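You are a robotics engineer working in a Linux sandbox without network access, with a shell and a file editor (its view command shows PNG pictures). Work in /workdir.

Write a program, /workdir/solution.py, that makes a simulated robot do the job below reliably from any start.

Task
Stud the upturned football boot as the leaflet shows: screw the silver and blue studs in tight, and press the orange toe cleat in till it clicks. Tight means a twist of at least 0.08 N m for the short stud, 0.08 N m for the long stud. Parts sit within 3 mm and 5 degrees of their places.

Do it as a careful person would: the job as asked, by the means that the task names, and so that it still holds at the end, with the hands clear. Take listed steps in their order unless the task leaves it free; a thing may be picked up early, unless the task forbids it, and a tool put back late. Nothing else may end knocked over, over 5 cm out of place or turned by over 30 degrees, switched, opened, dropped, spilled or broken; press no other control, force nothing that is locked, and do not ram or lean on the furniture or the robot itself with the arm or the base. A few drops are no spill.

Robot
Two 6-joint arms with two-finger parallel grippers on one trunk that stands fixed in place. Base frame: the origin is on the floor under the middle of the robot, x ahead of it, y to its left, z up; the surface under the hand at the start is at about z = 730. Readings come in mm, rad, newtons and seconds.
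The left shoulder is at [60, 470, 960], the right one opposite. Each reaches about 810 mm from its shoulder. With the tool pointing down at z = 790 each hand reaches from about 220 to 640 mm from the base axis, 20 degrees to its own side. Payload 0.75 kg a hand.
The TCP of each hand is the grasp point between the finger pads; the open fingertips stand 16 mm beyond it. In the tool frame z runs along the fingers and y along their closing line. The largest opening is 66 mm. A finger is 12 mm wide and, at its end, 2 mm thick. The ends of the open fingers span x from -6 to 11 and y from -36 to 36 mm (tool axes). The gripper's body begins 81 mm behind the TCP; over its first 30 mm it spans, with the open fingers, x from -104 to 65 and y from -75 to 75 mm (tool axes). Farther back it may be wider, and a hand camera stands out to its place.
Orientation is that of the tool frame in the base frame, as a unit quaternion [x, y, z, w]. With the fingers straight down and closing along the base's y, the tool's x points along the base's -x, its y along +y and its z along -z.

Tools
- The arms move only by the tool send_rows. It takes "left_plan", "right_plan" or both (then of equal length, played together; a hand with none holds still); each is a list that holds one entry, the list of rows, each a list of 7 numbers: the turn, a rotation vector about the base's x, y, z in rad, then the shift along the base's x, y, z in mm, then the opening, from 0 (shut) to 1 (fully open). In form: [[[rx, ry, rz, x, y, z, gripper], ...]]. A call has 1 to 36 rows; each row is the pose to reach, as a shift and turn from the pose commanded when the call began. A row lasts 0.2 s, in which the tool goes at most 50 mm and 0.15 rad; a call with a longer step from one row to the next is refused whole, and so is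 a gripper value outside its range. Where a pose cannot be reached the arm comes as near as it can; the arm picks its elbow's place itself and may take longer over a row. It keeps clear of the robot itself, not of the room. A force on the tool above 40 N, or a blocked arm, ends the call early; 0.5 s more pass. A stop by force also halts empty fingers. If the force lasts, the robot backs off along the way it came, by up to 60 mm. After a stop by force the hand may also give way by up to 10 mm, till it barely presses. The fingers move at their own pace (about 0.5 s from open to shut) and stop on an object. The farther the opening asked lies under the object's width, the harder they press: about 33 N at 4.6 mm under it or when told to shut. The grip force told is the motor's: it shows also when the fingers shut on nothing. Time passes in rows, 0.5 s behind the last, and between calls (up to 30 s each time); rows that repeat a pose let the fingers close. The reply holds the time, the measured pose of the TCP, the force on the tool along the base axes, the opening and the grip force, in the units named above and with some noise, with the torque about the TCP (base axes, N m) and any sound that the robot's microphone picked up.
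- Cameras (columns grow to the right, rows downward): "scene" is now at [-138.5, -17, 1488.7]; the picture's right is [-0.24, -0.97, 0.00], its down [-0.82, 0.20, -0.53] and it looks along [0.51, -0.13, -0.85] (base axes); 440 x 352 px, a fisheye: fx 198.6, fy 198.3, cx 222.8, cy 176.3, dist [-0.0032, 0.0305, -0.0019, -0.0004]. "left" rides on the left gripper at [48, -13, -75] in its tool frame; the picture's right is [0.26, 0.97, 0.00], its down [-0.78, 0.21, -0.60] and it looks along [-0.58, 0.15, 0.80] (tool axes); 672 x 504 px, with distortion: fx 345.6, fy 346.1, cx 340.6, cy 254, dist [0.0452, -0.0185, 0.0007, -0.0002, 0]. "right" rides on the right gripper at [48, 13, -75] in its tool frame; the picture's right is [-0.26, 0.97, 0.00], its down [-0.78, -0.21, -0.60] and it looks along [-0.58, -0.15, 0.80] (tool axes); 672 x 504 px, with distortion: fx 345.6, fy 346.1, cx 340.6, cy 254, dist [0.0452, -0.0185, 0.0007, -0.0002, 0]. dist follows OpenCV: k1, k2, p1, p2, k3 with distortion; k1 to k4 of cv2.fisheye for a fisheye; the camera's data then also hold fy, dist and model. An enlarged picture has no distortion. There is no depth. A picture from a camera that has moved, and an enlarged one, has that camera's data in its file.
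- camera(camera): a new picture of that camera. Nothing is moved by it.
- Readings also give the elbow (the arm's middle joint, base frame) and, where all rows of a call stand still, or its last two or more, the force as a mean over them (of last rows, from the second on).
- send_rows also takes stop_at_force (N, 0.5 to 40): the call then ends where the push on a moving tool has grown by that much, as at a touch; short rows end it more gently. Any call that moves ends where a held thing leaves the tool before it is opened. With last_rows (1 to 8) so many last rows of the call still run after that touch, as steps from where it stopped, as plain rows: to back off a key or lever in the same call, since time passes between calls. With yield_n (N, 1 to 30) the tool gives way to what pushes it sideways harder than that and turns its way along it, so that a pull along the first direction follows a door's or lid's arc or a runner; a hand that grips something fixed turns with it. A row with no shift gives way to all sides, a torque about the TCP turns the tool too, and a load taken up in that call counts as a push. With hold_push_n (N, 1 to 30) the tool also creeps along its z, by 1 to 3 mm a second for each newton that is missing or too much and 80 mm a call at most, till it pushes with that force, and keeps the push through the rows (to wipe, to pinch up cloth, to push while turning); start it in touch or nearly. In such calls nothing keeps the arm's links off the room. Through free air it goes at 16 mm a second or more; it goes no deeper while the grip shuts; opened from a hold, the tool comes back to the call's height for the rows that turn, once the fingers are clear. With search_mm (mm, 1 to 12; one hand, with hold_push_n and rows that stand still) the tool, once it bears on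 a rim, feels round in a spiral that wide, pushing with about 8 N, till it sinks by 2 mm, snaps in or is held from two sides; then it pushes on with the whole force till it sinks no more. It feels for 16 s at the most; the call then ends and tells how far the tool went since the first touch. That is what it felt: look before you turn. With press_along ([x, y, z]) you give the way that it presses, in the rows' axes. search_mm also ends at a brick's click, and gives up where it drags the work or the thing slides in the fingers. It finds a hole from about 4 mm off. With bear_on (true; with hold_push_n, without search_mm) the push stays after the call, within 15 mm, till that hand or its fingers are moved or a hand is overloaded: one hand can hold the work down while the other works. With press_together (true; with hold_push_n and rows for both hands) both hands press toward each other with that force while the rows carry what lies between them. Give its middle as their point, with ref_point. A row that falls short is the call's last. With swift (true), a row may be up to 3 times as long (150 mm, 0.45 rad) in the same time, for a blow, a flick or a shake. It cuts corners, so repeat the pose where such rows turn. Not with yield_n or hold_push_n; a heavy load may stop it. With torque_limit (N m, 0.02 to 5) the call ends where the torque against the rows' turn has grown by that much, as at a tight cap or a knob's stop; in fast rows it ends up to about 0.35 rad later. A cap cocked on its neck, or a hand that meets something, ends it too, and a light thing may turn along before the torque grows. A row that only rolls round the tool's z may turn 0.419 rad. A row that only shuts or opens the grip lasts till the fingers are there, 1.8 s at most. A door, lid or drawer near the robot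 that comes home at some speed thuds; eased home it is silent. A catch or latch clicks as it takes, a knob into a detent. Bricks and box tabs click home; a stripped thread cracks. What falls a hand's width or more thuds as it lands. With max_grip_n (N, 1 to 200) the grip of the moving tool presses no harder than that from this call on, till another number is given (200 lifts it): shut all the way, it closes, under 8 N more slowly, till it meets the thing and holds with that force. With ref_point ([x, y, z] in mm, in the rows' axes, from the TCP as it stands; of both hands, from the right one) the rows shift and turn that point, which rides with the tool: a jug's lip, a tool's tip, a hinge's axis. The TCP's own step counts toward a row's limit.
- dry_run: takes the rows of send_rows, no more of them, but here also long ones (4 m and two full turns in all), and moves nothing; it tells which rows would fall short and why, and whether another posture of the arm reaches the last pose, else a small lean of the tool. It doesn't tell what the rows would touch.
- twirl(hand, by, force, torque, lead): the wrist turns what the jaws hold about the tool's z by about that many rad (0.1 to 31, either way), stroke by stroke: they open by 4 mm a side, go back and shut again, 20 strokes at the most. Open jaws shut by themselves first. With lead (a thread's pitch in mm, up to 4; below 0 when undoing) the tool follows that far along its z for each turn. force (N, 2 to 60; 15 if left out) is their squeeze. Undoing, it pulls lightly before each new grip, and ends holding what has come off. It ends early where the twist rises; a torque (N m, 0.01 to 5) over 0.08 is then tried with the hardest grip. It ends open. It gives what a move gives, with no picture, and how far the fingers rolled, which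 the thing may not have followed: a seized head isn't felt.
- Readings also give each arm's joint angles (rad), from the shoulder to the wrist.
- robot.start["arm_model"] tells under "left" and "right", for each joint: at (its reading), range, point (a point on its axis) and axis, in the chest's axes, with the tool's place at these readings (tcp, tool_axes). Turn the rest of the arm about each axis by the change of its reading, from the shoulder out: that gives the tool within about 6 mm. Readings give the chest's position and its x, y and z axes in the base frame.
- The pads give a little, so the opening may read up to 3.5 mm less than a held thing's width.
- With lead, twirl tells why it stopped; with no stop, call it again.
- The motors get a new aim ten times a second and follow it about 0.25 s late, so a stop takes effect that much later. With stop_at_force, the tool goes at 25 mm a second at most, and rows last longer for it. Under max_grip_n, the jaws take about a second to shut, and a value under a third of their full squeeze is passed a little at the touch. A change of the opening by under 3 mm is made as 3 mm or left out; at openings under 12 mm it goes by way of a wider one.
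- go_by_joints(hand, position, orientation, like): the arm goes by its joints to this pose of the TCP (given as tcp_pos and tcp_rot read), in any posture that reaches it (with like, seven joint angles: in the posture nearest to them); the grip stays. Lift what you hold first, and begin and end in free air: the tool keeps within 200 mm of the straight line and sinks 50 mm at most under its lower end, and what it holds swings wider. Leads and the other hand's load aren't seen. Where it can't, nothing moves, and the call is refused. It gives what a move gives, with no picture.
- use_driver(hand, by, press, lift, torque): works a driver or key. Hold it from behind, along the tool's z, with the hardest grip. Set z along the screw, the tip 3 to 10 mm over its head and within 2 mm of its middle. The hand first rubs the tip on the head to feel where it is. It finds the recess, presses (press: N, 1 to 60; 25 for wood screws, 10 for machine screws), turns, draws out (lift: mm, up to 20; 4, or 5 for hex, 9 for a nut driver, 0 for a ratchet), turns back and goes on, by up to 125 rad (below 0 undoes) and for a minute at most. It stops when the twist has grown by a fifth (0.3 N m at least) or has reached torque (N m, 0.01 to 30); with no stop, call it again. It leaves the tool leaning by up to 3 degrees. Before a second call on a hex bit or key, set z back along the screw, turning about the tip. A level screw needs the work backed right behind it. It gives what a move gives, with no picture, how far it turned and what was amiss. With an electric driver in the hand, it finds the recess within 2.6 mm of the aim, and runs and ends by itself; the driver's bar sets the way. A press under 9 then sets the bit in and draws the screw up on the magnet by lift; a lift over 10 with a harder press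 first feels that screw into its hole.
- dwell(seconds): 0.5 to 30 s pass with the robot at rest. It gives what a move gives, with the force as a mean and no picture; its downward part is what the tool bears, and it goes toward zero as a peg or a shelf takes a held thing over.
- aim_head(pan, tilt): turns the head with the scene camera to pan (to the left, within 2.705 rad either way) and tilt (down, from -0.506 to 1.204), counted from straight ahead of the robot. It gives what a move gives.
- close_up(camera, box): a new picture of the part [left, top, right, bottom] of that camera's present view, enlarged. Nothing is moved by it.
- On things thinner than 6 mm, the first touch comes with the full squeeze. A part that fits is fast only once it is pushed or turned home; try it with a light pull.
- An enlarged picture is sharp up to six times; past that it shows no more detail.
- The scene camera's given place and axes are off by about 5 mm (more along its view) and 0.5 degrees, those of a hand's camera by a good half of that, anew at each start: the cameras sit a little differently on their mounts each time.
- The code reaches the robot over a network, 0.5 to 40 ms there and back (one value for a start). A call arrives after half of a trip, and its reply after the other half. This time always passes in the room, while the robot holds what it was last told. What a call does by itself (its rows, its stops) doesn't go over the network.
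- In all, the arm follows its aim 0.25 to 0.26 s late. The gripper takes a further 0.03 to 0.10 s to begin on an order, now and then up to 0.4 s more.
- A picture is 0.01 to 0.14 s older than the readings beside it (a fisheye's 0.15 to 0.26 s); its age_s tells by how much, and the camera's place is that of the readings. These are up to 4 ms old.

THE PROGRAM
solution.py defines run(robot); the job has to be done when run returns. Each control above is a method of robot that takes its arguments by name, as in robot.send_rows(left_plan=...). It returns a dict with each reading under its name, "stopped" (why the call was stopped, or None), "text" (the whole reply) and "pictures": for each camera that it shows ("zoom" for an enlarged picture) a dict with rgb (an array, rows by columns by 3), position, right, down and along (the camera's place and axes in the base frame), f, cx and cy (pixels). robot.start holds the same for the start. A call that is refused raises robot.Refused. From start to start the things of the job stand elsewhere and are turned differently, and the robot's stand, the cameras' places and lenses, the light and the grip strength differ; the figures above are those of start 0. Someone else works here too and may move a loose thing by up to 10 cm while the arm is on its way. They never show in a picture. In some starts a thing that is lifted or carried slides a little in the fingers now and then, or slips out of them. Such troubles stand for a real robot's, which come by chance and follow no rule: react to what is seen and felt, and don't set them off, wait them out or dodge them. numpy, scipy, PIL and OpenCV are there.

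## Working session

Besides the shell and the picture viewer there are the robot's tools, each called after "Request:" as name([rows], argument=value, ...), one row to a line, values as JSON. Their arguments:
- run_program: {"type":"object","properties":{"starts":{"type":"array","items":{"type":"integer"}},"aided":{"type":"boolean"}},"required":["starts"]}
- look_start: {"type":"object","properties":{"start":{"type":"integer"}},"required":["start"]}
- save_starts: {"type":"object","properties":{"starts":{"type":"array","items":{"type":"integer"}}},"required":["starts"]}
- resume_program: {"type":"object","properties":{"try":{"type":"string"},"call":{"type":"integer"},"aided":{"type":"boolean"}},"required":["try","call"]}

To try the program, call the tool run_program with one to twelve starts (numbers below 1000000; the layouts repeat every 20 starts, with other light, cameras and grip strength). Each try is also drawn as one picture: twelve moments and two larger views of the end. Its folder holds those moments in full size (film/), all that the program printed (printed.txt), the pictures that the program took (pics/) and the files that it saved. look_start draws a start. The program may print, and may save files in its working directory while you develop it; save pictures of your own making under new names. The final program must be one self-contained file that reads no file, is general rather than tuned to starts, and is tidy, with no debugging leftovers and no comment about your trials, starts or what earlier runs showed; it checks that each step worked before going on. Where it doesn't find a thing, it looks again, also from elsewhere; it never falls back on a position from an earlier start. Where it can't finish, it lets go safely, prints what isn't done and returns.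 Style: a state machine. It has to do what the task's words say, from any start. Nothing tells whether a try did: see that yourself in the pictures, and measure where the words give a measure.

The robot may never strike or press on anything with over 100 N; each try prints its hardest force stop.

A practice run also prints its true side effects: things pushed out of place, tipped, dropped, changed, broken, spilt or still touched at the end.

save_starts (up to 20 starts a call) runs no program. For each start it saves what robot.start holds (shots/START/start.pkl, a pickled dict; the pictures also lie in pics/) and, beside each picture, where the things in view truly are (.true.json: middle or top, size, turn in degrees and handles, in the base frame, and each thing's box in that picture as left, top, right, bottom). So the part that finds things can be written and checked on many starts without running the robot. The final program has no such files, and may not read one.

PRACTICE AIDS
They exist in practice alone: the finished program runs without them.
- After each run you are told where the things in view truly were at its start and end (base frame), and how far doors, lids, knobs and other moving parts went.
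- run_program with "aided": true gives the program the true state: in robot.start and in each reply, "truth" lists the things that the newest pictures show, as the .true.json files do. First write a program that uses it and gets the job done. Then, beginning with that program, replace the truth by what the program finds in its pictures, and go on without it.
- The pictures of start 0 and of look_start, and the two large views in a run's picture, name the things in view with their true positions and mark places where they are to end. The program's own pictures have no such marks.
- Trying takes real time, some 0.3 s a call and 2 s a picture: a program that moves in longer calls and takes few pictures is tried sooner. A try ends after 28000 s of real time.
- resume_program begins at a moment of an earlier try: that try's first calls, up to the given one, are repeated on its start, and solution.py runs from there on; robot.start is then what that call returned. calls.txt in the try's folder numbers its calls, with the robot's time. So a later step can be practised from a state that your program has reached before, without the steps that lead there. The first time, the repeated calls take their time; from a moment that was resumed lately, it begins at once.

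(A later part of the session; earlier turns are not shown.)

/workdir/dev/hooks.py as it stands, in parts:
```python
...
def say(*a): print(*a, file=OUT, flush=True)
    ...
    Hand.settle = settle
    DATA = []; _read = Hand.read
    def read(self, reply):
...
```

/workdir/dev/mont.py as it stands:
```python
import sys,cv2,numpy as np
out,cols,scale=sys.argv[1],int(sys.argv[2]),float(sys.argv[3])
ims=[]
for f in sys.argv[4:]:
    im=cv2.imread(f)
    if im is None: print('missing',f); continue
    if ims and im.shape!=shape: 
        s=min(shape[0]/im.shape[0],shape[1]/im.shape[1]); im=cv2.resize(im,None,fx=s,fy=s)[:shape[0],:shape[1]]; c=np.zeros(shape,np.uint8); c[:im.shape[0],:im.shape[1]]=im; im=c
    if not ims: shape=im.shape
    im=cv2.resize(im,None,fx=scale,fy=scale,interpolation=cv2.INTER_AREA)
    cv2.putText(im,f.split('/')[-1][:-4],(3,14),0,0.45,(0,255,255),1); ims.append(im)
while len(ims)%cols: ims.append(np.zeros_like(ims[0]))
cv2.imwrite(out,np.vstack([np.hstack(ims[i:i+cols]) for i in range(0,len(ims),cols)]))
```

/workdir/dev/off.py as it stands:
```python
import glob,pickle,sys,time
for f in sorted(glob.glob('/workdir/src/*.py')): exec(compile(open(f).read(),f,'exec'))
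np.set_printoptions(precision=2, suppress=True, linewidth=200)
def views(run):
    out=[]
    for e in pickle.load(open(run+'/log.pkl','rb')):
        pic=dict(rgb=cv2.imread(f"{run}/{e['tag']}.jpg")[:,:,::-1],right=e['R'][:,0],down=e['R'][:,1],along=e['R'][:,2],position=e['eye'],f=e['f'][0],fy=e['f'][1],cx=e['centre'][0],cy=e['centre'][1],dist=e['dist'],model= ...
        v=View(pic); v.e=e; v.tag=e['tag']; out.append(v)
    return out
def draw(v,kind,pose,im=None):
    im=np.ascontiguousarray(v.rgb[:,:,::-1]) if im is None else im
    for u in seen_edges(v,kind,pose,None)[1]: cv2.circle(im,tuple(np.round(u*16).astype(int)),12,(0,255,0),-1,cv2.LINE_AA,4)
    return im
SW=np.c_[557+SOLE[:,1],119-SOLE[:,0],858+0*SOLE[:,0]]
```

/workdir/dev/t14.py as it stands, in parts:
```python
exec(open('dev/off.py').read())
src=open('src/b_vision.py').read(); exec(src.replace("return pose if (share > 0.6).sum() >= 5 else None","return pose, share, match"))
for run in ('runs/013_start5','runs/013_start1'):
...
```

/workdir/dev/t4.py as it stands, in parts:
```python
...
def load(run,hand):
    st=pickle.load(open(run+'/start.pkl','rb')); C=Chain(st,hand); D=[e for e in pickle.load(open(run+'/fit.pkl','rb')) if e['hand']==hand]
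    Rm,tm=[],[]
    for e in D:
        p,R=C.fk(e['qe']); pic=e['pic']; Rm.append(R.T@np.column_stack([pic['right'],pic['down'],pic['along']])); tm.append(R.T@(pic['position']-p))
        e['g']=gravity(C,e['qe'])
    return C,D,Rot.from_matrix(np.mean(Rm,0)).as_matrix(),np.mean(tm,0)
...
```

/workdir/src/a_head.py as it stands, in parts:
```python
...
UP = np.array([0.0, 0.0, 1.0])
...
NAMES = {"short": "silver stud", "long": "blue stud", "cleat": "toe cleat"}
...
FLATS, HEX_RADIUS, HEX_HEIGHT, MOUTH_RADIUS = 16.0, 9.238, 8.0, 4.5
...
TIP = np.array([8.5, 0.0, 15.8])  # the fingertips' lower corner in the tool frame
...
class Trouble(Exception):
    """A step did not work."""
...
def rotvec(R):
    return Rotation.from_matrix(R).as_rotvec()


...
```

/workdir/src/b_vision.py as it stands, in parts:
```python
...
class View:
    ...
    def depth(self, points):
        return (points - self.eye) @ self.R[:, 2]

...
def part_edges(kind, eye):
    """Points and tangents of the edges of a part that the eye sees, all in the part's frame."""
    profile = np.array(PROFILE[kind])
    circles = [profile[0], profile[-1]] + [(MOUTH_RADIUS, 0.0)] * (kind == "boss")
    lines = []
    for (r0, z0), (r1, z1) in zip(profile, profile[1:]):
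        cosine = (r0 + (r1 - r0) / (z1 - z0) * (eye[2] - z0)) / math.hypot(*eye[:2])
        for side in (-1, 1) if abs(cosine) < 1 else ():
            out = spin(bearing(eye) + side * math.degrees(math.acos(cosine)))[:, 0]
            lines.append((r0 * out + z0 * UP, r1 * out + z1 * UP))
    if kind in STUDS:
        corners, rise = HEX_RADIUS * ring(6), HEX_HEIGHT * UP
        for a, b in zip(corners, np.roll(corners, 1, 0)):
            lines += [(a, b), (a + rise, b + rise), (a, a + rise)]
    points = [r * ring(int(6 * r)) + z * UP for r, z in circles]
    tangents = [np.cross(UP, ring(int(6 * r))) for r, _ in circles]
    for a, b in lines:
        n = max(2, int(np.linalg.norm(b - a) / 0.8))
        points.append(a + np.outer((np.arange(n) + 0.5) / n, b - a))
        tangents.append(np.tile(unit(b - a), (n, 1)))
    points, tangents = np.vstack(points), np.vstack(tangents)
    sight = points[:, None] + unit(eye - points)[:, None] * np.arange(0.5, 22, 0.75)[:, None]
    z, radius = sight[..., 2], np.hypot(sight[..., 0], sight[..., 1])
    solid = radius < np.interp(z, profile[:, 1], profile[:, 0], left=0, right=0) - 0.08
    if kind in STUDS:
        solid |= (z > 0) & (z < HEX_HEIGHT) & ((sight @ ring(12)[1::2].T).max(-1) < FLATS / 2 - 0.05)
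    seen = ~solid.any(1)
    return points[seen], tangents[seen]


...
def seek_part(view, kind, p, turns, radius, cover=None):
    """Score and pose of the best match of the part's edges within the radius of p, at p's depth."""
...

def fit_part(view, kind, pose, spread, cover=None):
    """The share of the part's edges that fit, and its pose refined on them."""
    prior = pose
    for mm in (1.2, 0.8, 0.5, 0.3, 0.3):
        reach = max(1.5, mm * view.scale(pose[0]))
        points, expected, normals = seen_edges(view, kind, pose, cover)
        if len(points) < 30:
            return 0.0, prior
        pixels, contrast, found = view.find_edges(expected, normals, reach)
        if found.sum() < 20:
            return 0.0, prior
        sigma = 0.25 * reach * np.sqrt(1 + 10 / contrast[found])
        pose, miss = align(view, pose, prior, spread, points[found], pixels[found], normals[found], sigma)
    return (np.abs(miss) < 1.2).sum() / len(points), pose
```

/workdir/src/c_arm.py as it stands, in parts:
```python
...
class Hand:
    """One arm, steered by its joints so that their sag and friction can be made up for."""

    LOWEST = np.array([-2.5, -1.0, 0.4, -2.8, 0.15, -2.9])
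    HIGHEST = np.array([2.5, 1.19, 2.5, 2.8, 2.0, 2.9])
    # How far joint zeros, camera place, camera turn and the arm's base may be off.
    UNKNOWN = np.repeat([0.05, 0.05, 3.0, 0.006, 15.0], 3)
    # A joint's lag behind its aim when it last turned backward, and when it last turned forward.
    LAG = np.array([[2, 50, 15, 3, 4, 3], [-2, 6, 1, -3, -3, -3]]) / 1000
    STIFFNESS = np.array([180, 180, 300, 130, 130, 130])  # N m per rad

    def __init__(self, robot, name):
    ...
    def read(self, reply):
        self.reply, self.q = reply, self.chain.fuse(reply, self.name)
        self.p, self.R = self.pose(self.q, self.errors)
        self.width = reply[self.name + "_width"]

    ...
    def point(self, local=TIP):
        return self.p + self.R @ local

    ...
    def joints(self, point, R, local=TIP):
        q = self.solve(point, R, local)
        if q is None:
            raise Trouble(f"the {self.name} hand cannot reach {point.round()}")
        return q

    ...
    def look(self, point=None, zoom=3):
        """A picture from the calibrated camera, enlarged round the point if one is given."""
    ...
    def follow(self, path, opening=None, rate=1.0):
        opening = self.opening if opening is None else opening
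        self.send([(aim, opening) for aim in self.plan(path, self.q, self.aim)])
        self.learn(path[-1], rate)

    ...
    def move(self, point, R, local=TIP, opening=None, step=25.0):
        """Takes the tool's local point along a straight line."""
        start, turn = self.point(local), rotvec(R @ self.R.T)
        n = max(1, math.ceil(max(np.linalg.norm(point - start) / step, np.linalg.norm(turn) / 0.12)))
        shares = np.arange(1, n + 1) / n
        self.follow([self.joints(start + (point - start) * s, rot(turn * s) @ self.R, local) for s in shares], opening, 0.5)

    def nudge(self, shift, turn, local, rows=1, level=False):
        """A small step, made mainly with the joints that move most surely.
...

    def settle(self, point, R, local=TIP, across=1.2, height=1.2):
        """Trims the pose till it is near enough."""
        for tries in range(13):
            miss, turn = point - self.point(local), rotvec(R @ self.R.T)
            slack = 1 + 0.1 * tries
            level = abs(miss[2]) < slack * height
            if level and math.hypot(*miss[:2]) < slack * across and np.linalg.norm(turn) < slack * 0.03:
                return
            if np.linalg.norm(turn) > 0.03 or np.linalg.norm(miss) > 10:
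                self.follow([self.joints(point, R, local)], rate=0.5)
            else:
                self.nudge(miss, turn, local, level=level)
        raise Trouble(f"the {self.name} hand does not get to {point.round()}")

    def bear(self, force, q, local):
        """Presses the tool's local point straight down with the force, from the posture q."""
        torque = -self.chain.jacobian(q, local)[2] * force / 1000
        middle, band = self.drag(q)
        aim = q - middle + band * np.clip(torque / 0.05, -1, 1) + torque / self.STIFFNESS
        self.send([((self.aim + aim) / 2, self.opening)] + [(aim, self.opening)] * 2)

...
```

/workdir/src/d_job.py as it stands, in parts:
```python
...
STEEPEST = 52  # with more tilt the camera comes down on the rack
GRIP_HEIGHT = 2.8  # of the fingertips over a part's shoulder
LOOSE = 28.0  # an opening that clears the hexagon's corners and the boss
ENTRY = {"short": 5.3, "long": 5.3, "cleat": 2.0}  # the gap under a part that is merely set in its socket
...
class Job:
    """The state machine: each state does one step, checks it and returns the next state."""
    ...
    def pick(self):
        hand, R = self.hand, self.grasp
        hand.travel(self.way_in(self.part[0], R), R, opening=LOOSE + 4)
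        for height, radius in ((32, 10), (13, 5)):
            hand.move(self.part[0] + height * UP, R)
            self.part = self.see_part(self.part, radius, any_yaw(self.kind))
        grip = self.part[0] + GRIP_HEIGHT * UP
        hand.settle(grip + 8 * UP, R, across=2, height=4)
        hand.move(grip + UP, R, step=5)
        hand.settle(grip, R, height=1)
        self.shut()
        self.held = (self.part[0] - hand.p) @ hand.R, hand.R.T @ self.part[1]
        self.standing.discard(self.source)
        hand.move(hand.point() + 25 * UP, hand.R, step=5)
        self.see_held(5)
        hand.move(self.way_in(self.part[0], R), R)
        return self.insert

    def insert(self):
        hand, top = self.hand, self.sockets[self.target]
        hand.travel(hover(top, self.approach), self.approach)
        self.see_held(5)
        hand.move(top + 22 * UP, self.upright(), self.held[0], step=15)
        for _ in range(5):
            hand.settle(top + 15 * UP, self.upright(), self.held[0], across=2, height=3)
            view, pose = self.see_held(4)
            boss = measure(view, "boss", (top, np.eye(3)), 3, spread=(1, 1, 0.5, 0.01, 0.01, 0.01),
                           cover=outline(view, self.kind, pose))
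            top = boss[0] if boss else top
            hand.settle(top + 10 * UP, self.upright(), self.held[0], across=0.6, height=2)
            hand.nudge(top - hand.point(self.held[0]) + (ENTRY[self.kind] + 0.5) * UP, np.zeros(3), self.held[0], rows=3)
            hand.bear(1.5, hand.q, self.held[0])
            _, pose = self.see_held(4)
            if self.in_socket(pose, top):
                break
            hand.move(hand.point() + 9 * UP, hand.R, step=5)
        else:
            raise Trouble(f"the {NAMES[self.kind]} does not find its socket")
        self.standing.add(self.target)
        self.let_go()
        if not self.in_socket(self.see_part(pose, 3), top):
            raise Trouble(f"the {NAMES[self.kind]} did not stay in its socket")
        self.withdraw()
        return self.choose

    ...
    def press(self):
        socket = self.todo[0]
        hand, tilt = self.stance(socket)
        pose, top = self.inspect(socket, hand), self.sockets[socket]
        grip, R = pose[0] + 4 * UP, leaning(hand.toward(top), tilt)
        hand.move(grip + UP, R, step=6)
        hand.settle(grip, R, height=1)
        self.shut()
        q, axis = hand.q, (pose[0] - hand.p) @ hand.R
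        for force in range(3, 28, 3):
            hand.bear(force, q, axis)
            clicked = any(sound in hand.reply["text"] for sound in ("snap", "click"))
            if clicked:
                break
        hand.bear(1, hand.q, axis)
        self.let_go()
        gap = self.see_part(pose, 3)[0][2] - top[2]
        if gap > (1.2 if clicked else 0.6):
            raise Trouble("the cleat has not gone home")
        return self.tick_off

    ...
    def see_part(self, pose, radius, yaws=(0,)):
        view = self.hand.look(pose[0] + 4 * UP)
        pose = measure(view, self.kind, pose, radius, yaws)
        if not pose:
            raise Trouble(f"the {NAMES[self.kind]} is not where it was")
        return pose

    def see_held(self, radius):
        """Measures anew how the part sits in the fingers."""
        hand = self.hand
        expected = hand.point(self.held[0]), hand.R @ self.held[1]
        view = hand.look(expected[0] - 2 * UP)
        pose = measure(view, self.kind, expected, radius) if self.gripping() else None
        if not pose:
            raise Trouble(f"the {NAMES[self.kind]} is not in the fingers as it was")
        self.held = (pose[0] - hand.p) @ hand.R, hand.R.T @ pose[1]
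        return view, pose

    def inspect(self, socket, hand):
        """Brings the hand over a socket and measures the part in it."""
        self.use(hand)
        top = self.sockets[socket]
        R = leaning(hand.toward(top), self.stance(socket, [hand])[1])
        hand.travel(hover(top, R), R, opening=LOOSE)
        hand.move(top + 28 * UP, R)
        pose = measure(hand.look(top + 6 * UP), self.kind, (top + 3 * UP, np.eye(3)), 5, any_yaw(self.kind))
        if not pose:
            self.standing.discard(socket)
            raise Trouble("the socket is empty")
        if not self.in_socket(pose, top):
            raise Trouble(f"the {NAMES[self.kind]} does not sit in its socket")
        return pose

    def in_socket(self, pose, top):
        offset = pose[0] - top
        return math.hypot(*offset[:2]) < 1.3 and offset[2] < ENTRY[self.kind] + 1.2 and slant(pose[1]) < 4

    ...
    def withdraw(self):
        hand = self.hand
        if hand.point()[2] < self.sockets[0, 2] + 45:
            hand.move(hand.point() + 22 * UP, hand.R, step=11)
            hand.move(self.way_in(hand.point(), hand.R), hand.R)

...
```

```bash
cd /workdir; grep -H "!!" runs/020_*/trace.txt | cut -c1-200; for s in 1 6; do echo ---- $s; grep -B12 -A4 "== recover" runs/020_start$s/trace.txt | cut -c1-170; done; for s in 3 5; do echo ---- $s; grep -A14 -m1 "== press" runs/020_start$s/trace.txt | cut -c1-170; done
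```

```text
runs/020_start1/trace.txt:    !! t322.9 ['heard: snap'] K [558. -81. 843.] w 14.3 f [4.4, 3.1, 16.7]
runs/020_start10/trace.txt:    !! t312.9 ['heard: snap'] K [555. -91. 868.] w 14.4 f [-0.6, -1.2, 11.2]
runs/020_start11/trace.txt:    !! t302.7 ['heard: snap'] K [558. -89. 861.] w 14.5 f [5.1, 4.6, 16.3]
runs/020_start2/trace.txt:    !! t310.9 ['heard: snap'] K [558. -91. 857.] w 14.6 f [1.8, 2.2, 23.7]
runs/020_start3/trace.txt:    !! t312.8 ['heard: snap'] K [564. -96. 867.] w 14.4 f [1.9, 2.0, 14.4]
runs/020_start4/trace.txt:    !! t301.9 ['heard: snap'] K [ 554. -100.  849.] w 14.5 f [-1.3, -2.1, 8.4]
runs/020_start5/trace.txt:    !! t319.8 ['heard: snap'] K [546. -90. 859.] w 14.2 f [7.9, 5.3, 14.4]
runs/020_start6/trace.txt:    !! t305.2 ['heard: snap'] K [546. -86. 862.] w 14.5 f [1.1, -0.4, 12.7]
runs/020_start7/trace.txt:    !! t291.3 ['heard: snap'] K [553. -98. 869.] w 14.1 f [5.1, 4.1, 15.1]
runs/020_start8/trace.txt:    !! t316.7 ['heard: snap'] K [550. -98. 862.] w 14.6 f [2.3, 2.2, 14.4]
runs/020_start9/trace.txt:    !! t342.7 ['heard: snap'] K [548. -84. 863.] w 14.5 f [2.2, 1.5, 19.5]
---- 1
    v029 short score 0.55 share 0.68 [490.21 268.63 732.67] yaw 0.3 lean [-0. -0.] | K-S [ 0.8 -0.2 14.3] S-B  w 31.9
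      settle [ 0.8 -0.2  3.5] 0 [ 0.8 -0.2  3.5] [52. 15.  2. -0.]
      settle [1.4 0.7 0.8] 1 [ 0.3 -0.  -0.3] [52. 14.  3. -0.]
    v030 short score 0.54 share 0.68 [491.52 268.86 754.49] yaw 0.2 lean [ 0.7 -0.8] | K-S [-0.1 -0.2  2.4] S-B  w 14.8
== insert todo [0] left t73 call 66
    v031 short score 0.51 share 0.63 [557.49  -7.06 886.34] yaw 16.7 lean [ 1.  -0.6] | K-S [ 0.1 -0.2  4.1] S-B  w 14.8
      settle [-1.2  1.6  2.4] 1 [-0.1  0.9  3.2] [57. 15.  4. -1.]
    v032 short score 0.45 share 0.60 [590.99 -38.73 858.29] yaw 16.4 lean [ 0.5 -0.1] | K-S [ 0.  -0.2  4.1] S-B [-0.02  0.87 18.11] w 14.8
    v032 boss score 0.64 share 0.69 [591.32 -39.59 840.34] yaw 0.0 lean [-0.1  0.1] | K-S [-0.3  0.7 22.1] S-B [0.32 0.01 0.16] w 14.8
      settle [-0.3  0.9  8. ] 4 [ 0.1 -0.2  0. ] [56. 15.  4. -1.]
    v033 short score 0.42 share 0.63 [591.14 -38.99 845.47] yaw 16.1 lean [ 0.6 -0.3] | K-S [ 0.3 -0.5  4.4] S-B [0.13 0.61 5.29] w 14.8
    v034 short score 0.52 share 0.60 [590.24 -38.63 845.82] yaw 17.8 lean [ 0.3 -0.5] | K-S [ 0.9 -0.8  4. ] S-B [-0.76  0.97  5.64] w 28.0
== recover todo [0] left t84 call 80
== screw todo [0] left t88 call 84
== find_part todo [1] left t88 call 84
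    v037 short score 0.34 share 0.20 [ 497.97 -483.84  738.9 ] yaw -6.8 lean [-0.1 -1.5] | K-S [-81.2 266.7 172.3] S-B  w 66.1
    v038 short score 0.35 share 0.12 [509.2   -6.25 736.69] yaw 16.7 lean [2.6 0.9] | K-S [ -92.4 -210.9  174.5] S-B  w 66.1
---- 6
    v023 short score 0.59 share 0.85 [475.67 263.07 749.68] yaw 0.4 lean [0.2 0.1] | K-S [ 1.9  2.  13.8] S-B  w 32.0
      settle [1.9 2.  3. ] 1 [1.  1.7 0.4] [52. 14.  1.  1.]
      settle [0.9 1.2 1.2] 1 [ 0.3  0.4 -1. ] [52. 14.  1.  1.]
    v024 short score 0.42 share 0.68 [475.72 262.64 771.92] yaw 1.8 lean [ 0.1 -0.8] | K-S [-0.  -0.1  1. ] S-B  w 14.8
== insert todo [0] left t68 call 60
    v025 short score 0.35 share 0.67 [538.07 -21.68 906.71] yaw 30.5 lean [ 0.8 -0.2] | K-S [-0.  -0.   1.2] S-B  w 14.8
      settle [-0.9 -0.3  1.3] 0 [-0.9 -0.3  1.3] [57. 14.  6.  0.]
    v026 short score 0.30 share 0.64 [577.08 -44.89 873.69] yaw 31.4 lean [ 0.8 -0.5] | K-S [ 0.1 -0.1  1.2] S-B [-1.09 -0.15 16.25] w 14.8
    v026 boss score 0.66 share 0.77 [578.66 -44.85 857.34] yaw 0.0 lean [-0.   0.1] | K-S [-1.5 -0.2 17.5] S-B [ 0.5  -0.1  -0.09] w 14.8
      settle [-1.6 -0.   6.3] 12 [-0.8  0.2 -4.3] [59. 14. 12. -3.]
    v027 short score 0.34 share 0.68 [578.26 -44.64 862.55] yaw 30.2 lean [ 0.4 -0.1] | K-S [ 0.3 -0.2  1.3] S-B [0.1  0.11 5.12] w 14.8
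    v028 short score 0.49 share 0.72 [577.33 -44.65 862.81] yaw 31.2 lean [-0.  -0.3] | K-S [ 0.4 -0.1  0.3] S-B [-0.84  0.09  5.38] w 27.8
== recover todo [0] left t86 call 81
== screw todo [0] left t90 call 85
== find_part todo [1] left t90 call 85
    v031 short score 0.66 share 0.76 [524.07 263.26 750.44] yaw 0.5 lean [-0.1 -0.4] | K-S [-92.4  12.5 180.9] S-B  w 65.8
    v031 short score 0.00 share 0.79 [523.72 263.19 751.19] yaw 0.2 lean [-0.2 -0. ] | K-S [-92.1  12.5 180.2] S-B  w 65.8
---- 3
== press todo [6] right t303 call 301
    v097 cleat score 0.78 share 0.90 [565.16 -95.45 865.48] yaw 0.1 lean [ 0.3 -0.1] | K-S [-0.9  0.5 24.9] S-B [-0.44 -0.51  1.39] w 27.7
      settle [-0.6  0.4 -0.6] 0 [-0.6  0.4 -0.6] [53. 13.  7. -2.]
    !! t312.8 ['heard: snap'] K [564. -96. 867.] w 14.4 f [1.9, 2.0, 14.4]
    v098 cleat score 0.77 share 0.34 [562.23 -96.34 865.66] yaw 0.1 lean [0.9 0.6] | K-S [ 1.8 -0.   0.8] S-B [-3.37 -1.4   1.58] w 27.4
== recover todo [6] right t315 call 313
== press todo [6] right t319 call 317
    v099 cleat score 0.77 share 0.71 [565.14 -95.14 864.6 ] yaw 1.5 lean [ 0.4 -0.1] | K-S [-0.7 -0.3 27.6] S-B [-0.46 -0.2   0.51] w 27.4
      settle [-0.8 -0.7  0.4] 0 [-0.8 -0.7  0.4] [53. 13.  5. -2.]
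    v100 cleat score 0.78 share 0.86 [565.22 -94.96 864.39] yaw 1.5 lean [0.3 0. ] | K-S [-2.3 -2.3  1.3] S-B [-0.38 -0.02  0.3 ] w 27.4
== finish todo [] right t338 call 336
left [-0.7  0.1 -0.2  2.9 -2.   1.9] [ 0.6 -0.3 -2.3] [7.7 3.1 8.2] [0.6 1.1 1.1 0.6 1.4 0.6 1.4 0.9 4.9]
right [ 0.4  0.   0.2 -1.8  1.5 -1.2] [ 1.9  2.2 -1.9] [17.4  0.3  6.5] [1.  1.1 1.2 1.4 0.9 0.4 0.9 0.5 0.7]
---- 5
== press todo [6] right t312 call 313
    v100 cleat score 0.78 share 0.92 [547.06 -89.48 857.25] yaw 0.0 lean [0.2 0.1] | K-S [-0.6 -1.3 26.1] S-B [-0.11 -0.24  1.59] w 27.5
      settle [-0.7 -0.5 -0.9] 0 [-0.7 -0.5 -0.9] [49. 19.  3. -0.]
    !! t319.8 ['heard: snap'] K [546. -90. 859.] w 14.2 f [7.9, 5.3, 14.4]
    v101 cleat score 0.77 share 0.47 [542.43 -92.46 859.02] yaw 0.0 lean [0.9 1.9] | K-S [ 3.2  1.5 -0.9] S-B [-4.73 -3.22  3.36] w 28.4
== recover todo [6] right t322 call 323
== press todo [6] right t326 call 327
    v102 cleat score 0.75 share 0.83 [546.71 -89.64 855.88] yaw -0.0 lean [0.3 0.2] | K-S [ 0.5  0.2 25.9] S-B [-0.46 -0.39  0.22] w 28.4
      settle [-0.7 -0.1  0.5] 0 [-0.7 -0.1  0.5] [49. 18.  5.  0.]
    v103 cleat score 0.76 share 0.89 [546.85 -89.28 855.79] yaw 0.1 lean [0.4 0.1] | K-S [-2.2 -0.9  1.6] S-B [-0.31 -0.04  0.14] w 28.4
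== finish todo [] right t346 call 346
left [-0.3  0.   0.2  0.2 -1.  -3.2] [ 7.1 -0.7 -6.6] [-9.9  2.6 -0.9] [1.2 1.2 1.1 1.  1.8 0.6 0.9 1.  1.1]
right [ 1.   0.2 -0.2 -3.  -0.1 -2.2] [-0.2 -1.   1.6] [-6.8  5.  -3. ] [0.5 0.7 0.7 0.9 1.4 0.9 1.1 0.8 0.6]
```

```bash
cd /workdir; grep -B14 -A4 "== recover" runs/020_start12/trace.txt | cut -c1-170; tail -3 runs/020_start12/trace.txt
```

```text
    v041 short score 0.00 share 0.74 [577.68 252.6  755.53] yaw 0.0 lean [-0.7  0.1] | K-S [-99.   17.  174.3] S-B  w 65.9
    plan True 2 az -60 tilt 46 az -27 tilt 46
== pick todo [2] left t119 call 114
    v042 short score 0.66 share 0.77 [579.28 252.37 753.67] yaw 0.1 lean [-0.3  0.2] | K-S [-2.3  1.6 34.1] S-B  w 32.0
    v043 short score 0.64 share 0.78 [579.34 252.64 753.76] yaw 0.1 lean [-0.3  0.3] | K-S [-0.7  0.2 11.7] S-B  w 32.0
      settle [-0.7  0.2  0.9] 0 [-0.7  0.2  0.9] [51. 18.  1. -2.]
      settle [ 0.5 -0.8 -0.6] 0 [ 0.5 -0.8 -0.6] [51. 17.  2. -2.]
    v044 short score 0.52 share 0.78 [579.32 253.22 777.3 ] yaw 0.0 lean [ 0.1 -0.2] | K-S [ 0.2 -0.9  1.7] S-B  w 14.8
== insert todo [2] left t131 call 124
    v045 short score 0.35 share 0.72 [539.77  20.44 907.81] yaw 32.4 lean [0.3 0.5] | K-S [ 0.8 -0.6  4.3] S-B  w 14.8
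      settle [-2.2  1.2  2.5] 1 [-1.1  1.2 -1.3] [51. 19.  1. -2.]
    v046 short score 0.45 share 0.73 [581.46  -1.75 874.46] yaw 32.2 lean [0.4 0. ] | K-S [ 0.9 -0.7  4.3] S-B [-1.2   1.32 13.7 ] w 14.8
    v046 boss score 0.74 share 0.76 [582.85  -2.89 860.52] yaw -0.0 lean [-0.1 -0.1] | K-S [-0.4  0.4 18.3] S-B [ 0.18  0.18 -0.23] w 14.8
      settle [-1.4  1.1  3.9] 13 [-0.9  0.8  0.6] [54. 19.  5. -2.]
== recover todo [2] left t146 call 142
== insert todo [2] left t148 call 145
    v047 short score 0.41 share 0.73 [540.55  17.61 910.57] yaw 32.7 lean [-0.9  1.1] | K-S [ 1.1 -0.8  4.4] S-B  w 14.8
      settle [-0.9 -0.1  7.4] 2 [-0.7  0.6 -1.5] [49. 20.  5. -2.]
    v048 short score 0.47 share 0.72 [581.75  -2.43 874.27] yaw 32.8 lean [ 1.1 -0.3] | K-S [ 1.5 -1.   4.3] S-B [-0.92  0.64 13.51] w 14.8
    v048 boss score 0.73 share 0.70 [582.99  -2.26 859.77] yaw 0.0 lean [ 0.  -0.1] | K-S [ 0.2 -1.1 18.8] S-B [ 0.33  0.81 -0.98] w 14.8
      settle [-1.2 -0.2  4.5] 6 [-0.6 -0.6 -2.6] [52. 20.  5. -2.]
    v049 short score 0.43 share 0.70 [583.17  -2.54 866.12] yaw 32.4 lean [ 0.9 -0.5] | K-S [ 1.5 -1.   4.5] S-B [0.5  0.52 5.36] w 14.8
    v050 short score 0.57 share 0.70 [582.6   -2.5  866.28] yaw 32.5 lean [ 0.1 -0. ] | K-S [ 2.6 -2.   8.6] S-B [-0.07  0.56  5.52] w 27.7
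== recover todo [2] left t160 call 162
== screw todo [2] left t163 call 166
== find_part todo [3] left t163 call 166
    v053 short score 0.69 share 0.32 [636.12 252.98 735.95] yaw 0.4 lean [ 0.6 -0.5] | K-S [-119.1   16.6  194.8] S-B  w 65.9
    v053 short score 0.00 share 0.77 [625.73 252.8  755.18] yaw 0.2 lean [-0.5 -0.2] | K-S [-108.7   16.8  175.6] S-B  w 65.9
--
== pick todo [5] right t262 call 272
    v082 long score 0.74 share 0.82 [ 554.19 -218.53  753.44] yaw -0.0 lean [-0.1 -0.1] | K-S [-1.4 -0.4 32.3] S-B  w 32.0
    v083 long score 0.68 share 0.82 [ 554.25 -218.5   753.54] yaw -0.0 lean [-0.2 -0.1] | K-S [ 0.   0.1 12.4] S-B  w 32.0
      settle [0.  0.1 1.6] 0 [0.  0.1 1.6] [47. 17. -1.  3.]
      settle [1.1 0.2 1.2] 4 [-0.9  0.3 -1.3] [48. 17.  0.  3.]
    v084 long score 0.57 share 0.68 [ 552.36 -218.55  777.27] yaw -0.5 lean [-0.3  0.5] | K-S [-0.3  0.5  0.7] S-B  w 14.8
== insert todo [5] right t277 call 286
    v085 long score 0.57 share 0.70 [502.85  80.85 908.19] yaw -9.4 lean [-0.1  1.1] | K-S [-0.2  0.6  0.8] S-B  w 14.8
      settle [-0.1 -0.6  2.7] 0 [-0.1 -0.6  2.7] [53. 17.  5.  2.]
    v086 long score 0.59 share 0.67 [532.63 115.33 878.42] yaw -9.1 lean [0.2 0.3] | K-S [-0.2  0.6  0.8] S-B [-0.12 -0.64 17.67] w 14.8
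    v086 boss score 0.18 share 0.00 [532.13 116.49 858.48] yaw 0.0 lean [0. 0.] | K-S [ 0.3 -0.6 20.8] S-B [-0.62  0.52 -2.28] w 14.8
      settle [-0.1 -0.6  7.7] 3 [-0.5 -0.1  0.8] [55. 17.  7.  1.]
    v087 long score 0.59 share 0.66 [532.44 116.2  865.73] yaw -8.5 lean [0.1 0.1] | K-S [-1.2 -0.7  1.6] S-B [-0.31  0.23  4.98] w 14.8
    v088 long score 0.71 share 0.84 [532.43 116.74 865.75] yaw -8.2 lean [-0.1 -0. ] | K-S [-1.3 -0.9  0.8] S-B [-0.32  0.77  5.  ] w 27.7
== recover todo [5] right t287 call 298
== recover todo [5] right t288 call 299
== give_up todo [5] right t289 call 300
left [-0.5  0.1 -0.5  2.2 -1.  -1.1] [-0.9  1.4  2. ] [-8.1  1.   1.7] [0.9 0.8 1.4 1.3 1.9 0.5 1.  1.3 1.2]
right [-1.3  0.2 -0.6  4.1 -0.5  1.3] [-1.4  2.9  1.5] [-8.8 -6.4  3.6] [1.  0.8 1.4 0.9 0.9 1.  0.4 1.  0.8]
== give_up todo [5] right t289 call 300
left [-0.5  0.1 -0.5  2.2 -1.  -1.1] [-0.9  1.4  2. ] [-8.1  1.   1.7] [0.9 0.8 1.4 1.3 1.9 0.5 1.  1.3 1.2]
right [-1.3  0.2 -0.6  4.1 -0.5  1.3] [-1.4  2.9  1.5] [-8.8 -6.4  3.6] [1.  0.8 1.4 0.9 0.9 1.  0.4 1.  0.8]
```

```bash
cd /workdir; cat > dev/slides.py <<'E'
import sys,re,glob,numpy as np
for f in sys.argv[1:]:
    out=[];cur=None
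    for l in open(f+'/trace.txt'):
        if l.startswith('== pick'): cur=[]; out.append(cur)
        m=re.search(r'(short|long|cleat) score.*lean \[(.*?)\] \| K-S \[(.*?)\].* w ([\d.]+)',l)
        if m and cur is not None and float(m[4])<18: cur.append(float(m[3].split()[2]))
    print(f[5:],' | '.join(' '.join('%.1f'%x for x in c[:4]) for c in out))
E
python dev/slides.py runs/020_*; python dev/mont.py /tmp/m.png 4 0.55 runs/020_start3/v097.jpg runs/020_start3/v098.jpg runs/020_start5/v101.jpg runs/020_start5/v103.jpg runs/020_start12/v086.jpg runs/020_start12/v045.jpg runs/020_start6/v026.jpg runs/020_start1/v033.jpg
```

```text
020_start1 2.4 4.1 4.1 4.4 | 1.2 1.3 1.3 1.4 | 3.2 3.2 3.3 3.4 | 2.9 5.3 5.2 5.3 | 0.7 0.8 3.3 3.2 | 2.6 2.6 2.4 2.4 | 1.9 2.0 2.0 2.2 | 3.0 3.8 3.8 3.7
020_start10 2.1 2.2 2.2 2.2 | 0.8 0.7 0.7 0.7 | 0.7 0.8 0.8 0.8 | 1.0 1.0 1.0 1.0 | 1.4 1.4 1.5 1.6 | 2.6 2.6 2.6 2.6 | 3.1 3.1 3.2 3.1 | 1.4 1.4 1.5 1.3
020_start11 1.9 2.0 2.0 2.1 | 1.9 1.8 1.8 1.9 | 2.0 2.0 2.0 2.1 | 2.0 2.1 2.1 2.1 | 2.7 2.8 2.7 2.8 | 1.5 1.5 1.5 1.5 | 1.7 3.5 3.5 3.6 | 1.8 3.8 3.9 4.0
020_start12 2.3 2.5 2.4 2.5 | 1.5 1.4 1.5 1.5 | 1.7 4.3 4.3 4.4 | 1.6 1.7 1.6 1.7 | 1.0 1.1 1.1 1.3 | 3.0 3.1 3.0 3.2 | 0.7 0.8 0.8 1.6
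020_start2 2.0 2.3 2.3 2.4 | 1.3 1.4 1.4 1.6 | 3.2 3.4 3.4 3.3 | 1.8 1.9 1.9 1.9 | 2.7 2.8 2.8 3.1 | 1.3 1.3 1.3 1.4 | 1.0 1.1 1.2 1.1 | 3.1 3.1 3.0 3.1
020_start3 1.5 1.6 1.6 1.7 | 2.2 2.2 2.3 2.3 | 2.3 2.3 2.3 2.3 | 2.1 2.2 2.2 2.3 | 2.0 2.1 2.1 2.2 | 1.1 1.1 1.0 1.1 | 1.8 1.9 1.9 2.0 | 3.4 3.3 3.4 3.3
020_start4 2.9 3.1 3.1 3.0 | 1.1 1.1 1.1 1.1 | 2.1 2.2 2.2 2.2 | 2.8 2.9 2.8 3.0 | 2.3 2.4 2.4 2.5 | 4.0 4.0 4.0 4.2 | 1.4 1.6 1.6 2.3 | 3.6 3.7 3.7 3.6
020_start5 2.2 5.1 5.1 5.4 | 3.1 3.1 3.1 3.2 | 1.1 2.0 2.1 2.2 | 3.0 3.1 3.1 3.2 | 2.7 5.5 5.5 5.7 | 3.9 3.8 3.8 4.0 | 1.0 1.1 1.1 1.2 | 2.0 4.4 4.2 4.2
020_start6 1.0 1.2 1.2 1.3 | 1.9 4.6 4.6 4.7 | 1.8 2.0 2.0 1.9 | 2.5 3.8 3.8 3.9 | 1.3 4.1 4.0 4.1 | 2.1 2.2 2.2 2.2 | 3.1 3.2 3.2 3.3 | 0.5 0.6 0.7 0.6
020_start7 3.0 3.1 3.2 3.1 | 1.9 1.9 1.9 2.0 | 2.6 4.9 4.9 5.1 | 1.6 1.6 4.3 4.3 | 1.0 1.2 1.2 1.3 | 4.1 4.1 4.2 4.3 | 1.7 1.9 2.0 1.9 | 1.7 1.6 1.6 1.6
020_start8 2.2 2.3 2.3 2.4 | 1.4 2.9 2.9 3.0 | 2.9 3.0 3.2 3.1 | 2.8 2.9 2.9 2.9 | 0.9 1.1 1.1 1.2 | 1.8 1.9 1.9 1.9 | 2.7 2.8 2.8 2.9 | 3.2 3.1 3.3 3.2
020_start9 1.9 1.9 2.0 2.1 | 1.5 1.5 1.6 1.5 | 1.9 2.0 2.1 2.2 | 1.4 1.5 1.5 1.6 | 1.3 1.5 1.5 1.5 | 1.6 1.7 1.7 1.7 | 1.4 1.5 1.6 1.8 | 3.1 3.1 3.2 3.2
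```

View /tmp/m.png

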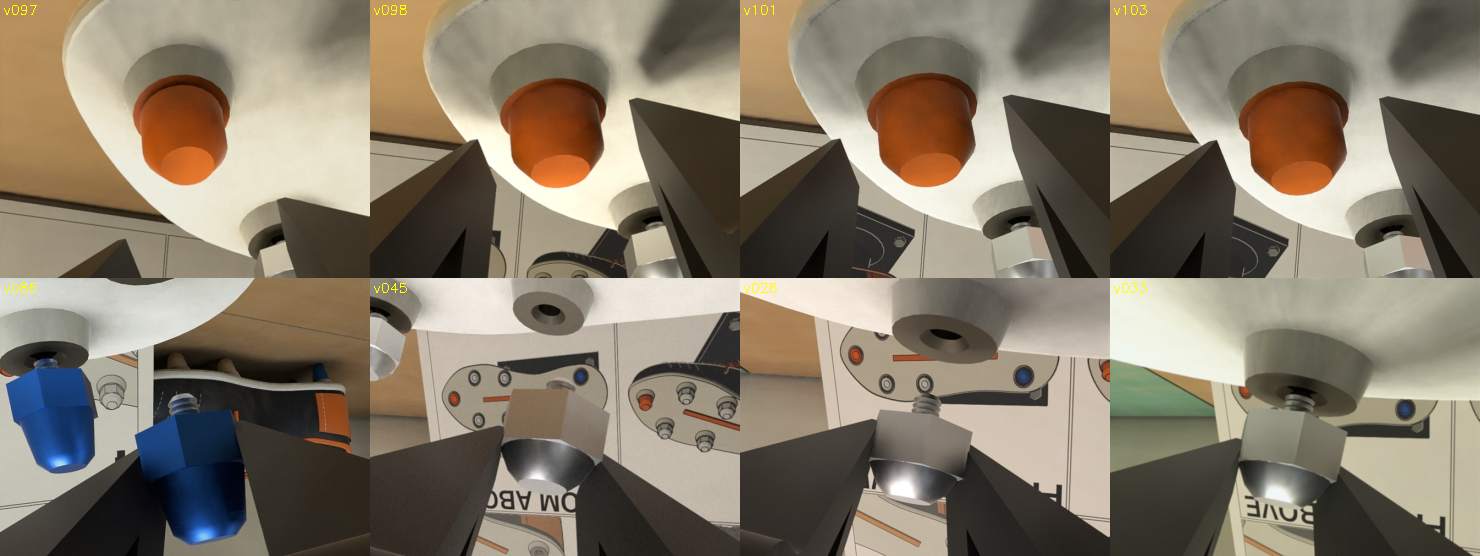

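```bash
cd /workdir; python - <<'E'
p='src/b_vision.py'; s=open(p).read()
s=s.replace('''def fit_part(view, kind, pose, spread, cover=None):
    """The share of the part's edges that fit, and its pose refined on them."""
    prior = pose
    for mm in (1.2, 0.8, 0.5, 0.3, 0.3):
''','''def fit_part(view, kind, pose, spread, cover=None):
    """The share of the part's edges that fit, and its pose refined on them."""
    fits = [refine(view, kind, pose, spread, cover, reaches)
            for reaches in ((1.2, 0.8, 0.5, 0.3, 0.3), (0.5, 0.4, 0.3, 0.3))]
    return max(fits, key=lambda fit: fit[0])


def refine(view, kind, pose, spread, cover, reaches):
    prior = pose
    for mm in reaches:
''')
open(p,'w').write(s)
p='src/c_arm.py'; s=open(p).read()
s=s.replace("LOWEST = np.array([-2.5, -1.0, 0.4,","LOWEST = np.array([-2.5, -1.0, 0.25,")
a=s.index('    def settle(self'); b=s.index('    def bear(self')
s=s[:a]+'''    def settle(self, point, R, local=TIP, across=1.2, height=1.2):
        """Trims the pose till it is near enough; the longer that takes, the less exact it need be."""
        for slack in np.linspace(1, 2.5, 14):
            miss, turn = point - self.point(local), rotvec(R @ self.R.T)
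            level = abs(miss[2]) < slack * height
            if level and math.hypot(*miss[:2]) < slack * across and np.linalg.norm(turn) < slack * 0.03:
                return
            if np.linalg.norm(turn) > 0.03 or np.linalg.norm(miss) > 10:
                self.follow([self.joints(point, R, local)], rate=0.5)
            else:
                self.nudge(miss, turn, local, level=level)
        raise Trouble(f"the {self.name} hand does not get to {point.round()}")

'''+s[b:]
open(p,'w').write(s)
p='src/d_job.py'; s=open(p).read()
s=s.replace('''GRIP_HEIGHT = 2.8  # of the fingertips over a part's shoulder
''','''# Heights of the fingertips over a part's shoulder: low to carry it, clear of the boss to turn or press it.
CARRY_HEIGHT, TURN_HEIGHT, PRESS_HEIGHT = 1.5, 2.8, 4.0
''')
s=s.replace('self.part[0] + GRIP_HEIGHT * UP','self.part[0] + CARRY_HEIGHT * UP').replace('GRIP_HEIGHT','TURN_HEIGHT').replace('pose[0] + 4 * UP, leaning','pose[0] + PRESS_HEIGHT * UP, leaning')
s=s.replace('view = hand.look(expected[0] - 2 * UP)','view = hand.look(expected[0] - 4 * UP, 2.4)')
s=s.replace('across=0.6, height=2)','across=0.7, height=2)')
s=s.replace('''        if not self.in_socket(self.see_part(pose, 3), top):
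''','''        if not self.in_socket(self.see_part(pose, 3), top, 2.0):
''').replace('''        if not self.in_socket(pose, top):
            raise Trouble(f"the {NAMES[self.kind]} does not sit''','''        if not self.in_socket(pose, top, 2.5):
            raise Trouble(f"the {NAMES[self.kind]} does not sit''').replace('if self.in_socket(pose, top):','if self.in_socket(pose, top, 1.2):')
s=s.replace('def in_socket(self, pose, top):','def in_socket(self, pose, top, across):').replace('math.hypot(*offset[:2]) < 1.3 and','math.hypot(*offset[:2]) < across and')
s=s.replace('''            hand.move(hand.point() + 22 * UP, hand.R, step=11)
''','''            hand.nudge(24 * UP, np.zeros(3), TIP, rows=3)
''')
open(p,'w').write(s)
E
cat > /tmp/t.py <<'E'
exec(open('/workdir/dev/off.py').read())
for run,tags in (('runs/020_start3',('v097','v098')),('runs/020_start5',('v100','v101'))):
    V={v.tag:v for v in views(run)}
    p=V[tags[0]].e['fits'][0][1]
    v=V[tags[1]]
    sc,pose=seek_part(v,'cleat',p[0],[p[1]],3)
    for r in ((1.2, 0.8, 0.5, 0.3, 0.3), (0.5, 0.4, 0.3, 0.3),(0.3,0.3,0.3)):
        sh,q=refine(v,'cleat',pose,(4,4,4,.06,.06,.2),None,r); print(sc,sh,q[0]-p[0])
E
python /tmp/t.py; dev/mk noscrew
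```

```text
0.7666474 0.32558139534883723 [-2.89 -0.88  0.17]
0.7666474 0.8604651162790697 [-0.02  0.24 -1.17]
0.7666474 0.1744186046511628 [-0.65  0.48 -1.51]
0.7671577 0.367816091954023 [-4.52 -2.92  1.65]
0.7671577 0.3563218390804598 [-0.53 -0.44 -1.26]
0.7671577 0.0 [-0.33 -0.98 -1.54]
```

```bash
cd /workdir; python - <<'E'
p='src/b_vision.py'; s=open(p).read()
s=s.replace('''    circles = [profile[0], profile[-1]] + [(MOUTH_RADIUS, 0.0)] * (kind == "boss")
''','''    circles = [profile[0], profile[-1]]
    if kind == "boss":
        circles.append((MOUTH_RADIUS, 0.0))
    if kind == "cleat" and math.hypot(*eye[:2]) > eye[2]:
        del circles[0]  # from the side its foot is lost against its own boss, which is orange too
''')
open(p,'w').write(s)
E
cat > /tmp/t.py <<'E'
exec(open('/workdir/dev/off.py').read())
for s in (3,5,7,10):
    run='runs/020_start%d'%s
    for v in views(run)[-12:]:
        for kind,p in v.e.get('fits',[])[:1]:
            if kind!='cleat' or v.depth(p[0])>180: continue
            sc,pose=seek_part(v,'cleat',p[0]+[0.5,0.5,1],[np.eye(3)],4)
            sh,q=fit_part(v,'cleat',pose,(4,4,4,.06,.06,.2)); e=v.eye-p[0]
            print(s,v.tag,'%.2f %.2f'%(sc,sh),q[0],q[0]-p[0],np.degrees(q[1][:2,2]),round(math.degrees(math.atan2(math.hypot(*e[:2]),e[2]))))
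E
python /tmp/t.py
```

```text
3 v090 0.91 0.94 [ 616.69 -216.9   755.35] [-0.01 -0.01  0.01] [ 0.23 -0.16] 41
3 v091 0.87 0.87 [ 616.53 -216.97  755.81] [-0.07 -0.09  0.08] [ 0.21 -0.13] 46
3 v092 0.58 0.77 [ 616.68 -218.32  781.34] [ 0.05  0.04 -0.03] [-0.1   0.45] 51
3 v093 0.68 0.76 [ 523.4  -111.12  916.55] [ 0.2   0.03 -0.13] [-0.49 -0.03] 51
3 v094 0.66 0.79 [566.31 -93.69 878.87] [ 0.06  0.   -0.04] [ 0.24 -0.03] 51
3 v095 0.61 0.81 [565.22 -95.07 864.96] [ 0.23  0.01 -0.13] [1.04 0.57] 50
3 v096 0.84 0.90 [565.26 -95.16 865.35] [ 0.34  0.05 -0.2 ] [0.1  0.11] 50
3 v097 0.82 0.86 [565.15 -95.46 865.49] [-0.01 -0.01  0.01] [ 0.32 -0.05] 43
3 v098 0.80 0.92 [565.1  -95.25 864.35] [ 2.87  1.09 -1.31] [0.3  0.05] 51
3 v099 0.78 0.76 [565.33 -95.06 864.39] [ 0.2   0.07 -0.2 ] [ 0.31 -0.02] 42
3 v100 0.81 0.90 [565.32 -94.9  864.34] [ 0.1   0.05 -0.05] [ 0.13 -0.07] 52
5 v093 0.88 0.92 [ 598.95 -210.77  747.49] [ 0.01  0.   -0.01] [ 0.04 -0.03] 45
5 v094 0.88 0.92 [ 598.96 -210.98  747.64] [-0.02 -0.04  0.03] [ 0.   -0.02] 52
5 v095 0.66 0.79 [ 597.95 -211.33  771.93] [ 0.05  0.05 -0.03] [-0.12  0.01] 57
5 v096 0.70 0.79 [ 519.3  -126.66  904.26] [ 0.15  0.16 -0.1 ] [0.11 0.25] 56
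5 v097 0.67 0.79 [546.5  -89.93 867.91] [ 0.31  0.3  -0.23] [0.66 0.52] 55
5 v098 0.61 0.77 [547.02 -89.38 856.67] [ 0.3   0.31 -0.21] [1.05 0.95] 55
5 v099 0.80 0.92 [546.83 -89.46 856.93] [ 0.25  0.22 -0.17] [0.2  0.29] 55
5 v100 0.77 0.92 [547.06 -89.48 857.25] [-0. -0.  0.] [0.22 0.1 ] 42
5 v101 0.74 0.95 [545.97 -89.9  856.35] [ 3.54  2.57 -2.67] [0.14 0.23] 51
5 v102 0.75 0.85 [546.72 -89.62 855.86] [ 0.02  0.01 -0.01] [0.21 0.17] 41
5 v103 0.81 0.97 [546.99 -89.22 855.71] [ 0.13  0.06 -0.08] [0.26 0.1 ] 51
7 v090 0.92 0.95 [ 608.77 -218.58  757.3 ] [-0.01  0.01 -0.  ] [-0.01  0.03] 43
7 v091 0.88 0.87 [ 608.38 -218.79  757.26] [ 0.01 -0.01 -0.01] [ 0.05 -0.03] 49
7 v092 0.60 0.71 [ 606.98 -219.73  782.67] [ 0.24 -0.05 -0.12] [0.36 0.01] 53
7 v093 0.65 0.77 [ 518.36 -123.51  916.49] [-0.05 -0.02  0.02] [-0.09 -0.15] 54
7 v094 0.67 0.73 [556.22 -96.04 881.03] [ 0.15  0.06 -0.08] [-0.45 -0.48] 54
7 v095 0.59 0.77 [554.74 -96.86 866.57] [ 0.07  0.02 -0.04] [0.94 0.34] 53
7 v096 0.82 0.95 [554.58 -96.75 866.53] [ 0.19  0.08 -0.11] [0.15 0.17] 53
7 v097 0.81 0.90 [554.41 -96.84 866.76] [ 0.   -0.01  0.  ] [0.29 0.16] 45
7 v098 0.78 0.90 [554.55 -97.15 865.36] [ 0.11  0.04 -0.06] [0.29 0.27] 53
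10 v099 0.89 0.91 [ 605.98 -214.29  755.25] [ 0. -0. -0.] [ 0.04 -0.  ] 40
10 v100 0.84 0.84 [ 604.95 -214.76  754.36] [-0.02  0.    0.03] [0.14 0.05] 45
10 v101 0.60 0.79 [ 605.74 -215.15  782.51] [ 0.59 -0.15 -0.37] [-0.17 -3.57] 52
10 v102 0.59 0.79 [ 520.68 -117.98  917.92] [ 0.32  0.11 -0.19] [ 1.48 -2.84] 52
10 v103 0.62 0.84 [555.42 -90.98 880.06] [ 0.1   0.   -0.05] [-0.14  0.51] 52
10 v104 0.63 0.81 [554.86 -91.64 865.84] [ 0.24  0.08 -0.14] [0.42 1.38] 51
10 v105 0.79 0.92 [554.75 -91.65 865.99] [ 0.71  0.31 -0.48] [0.02 0.08] 51
10 v106 0.81 0.87 [555.74 -90.66 865.03] [ 0.22  0.11 -0.18] [ 0.21 -0.06] 45
10 v107 0.80 0.94 [554.29 -91.78 864.85] [ 0.08  0.02 -0.04] [0.16 0.2 ] 53
```

```bash
cd /workdir; sed -i 's/math.hypot(\*eye\[:2\]) > eye\[2\]:/math.hypot(*eye[:2]) > eye[2] \/ 2:/' src/b_vision.py; python -c "
import pickle,numpy as np,glob
for r in sorted(glob.glob('runs/020*'))+['runs/014_start0']:
    D=pickle.load(open(r+'/data.pkl','rb'))
    print(r,[np.median([d['ff'] for d in D if d['hand']==h and d['w']<17]) for h in ('left','right')])
"
```

```text
runs/020_start1 [np.float64(29.1), np.float64(28.9)]
runs/020_start10 [np.float64(33.0), np.float64(33.0)]
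runs/020_start11 [np.float64(30.95), np.float64(31.0)]
runs/020_start12 [np.float64(33.0), np.float64(33.0)]
runs/020_start2 [np.float64(25.0), np.float64(25.0)]
runs/020_start3 [np.float64(30.9), np.float64(31.0)]
runs/020_start4 [np.float64(33.0), np.float64(33.0)]
runs/020_start5 [np.float64(33.1), np.float64(33.0)]
runs/020_start6 [np.float64(32.9), np.float64(33.1)]
runs/020_start7 [np.float64(33.0), np.float64(32.9)]
runs/020_start8 [np.float64(30.0), np.float64(29.9)]
runs/020_start9 [np.float64(33.0), np.float64(33.0)]
runs/014_start0 [np.float64(33.0), np.float64(33.0)]
```

```bash
cd /workdir; python - <<'E'
p='dev/hooks.py'; s=open(p).read()
s=s.replace('''    DATA = []; _read''','''    _tighten = Job.tighten
    def tighten(self, pose, first, last, tilt):
        n = len(DATA); r = _tighten(self, pose, first, last, tilt)
        say('    tighten', r[1], 'w', [d['w'] for d in DATA[n:] if d['w'] < 22], 'mz', [d['m'][2] for d in DATA[n:] if d['w'] < 22]); return r
    Job.tighten = tighten
    DATA = []; _read''')
open(p,'w').write(s)
E
dev/mk full
```

```text
(no output)
```

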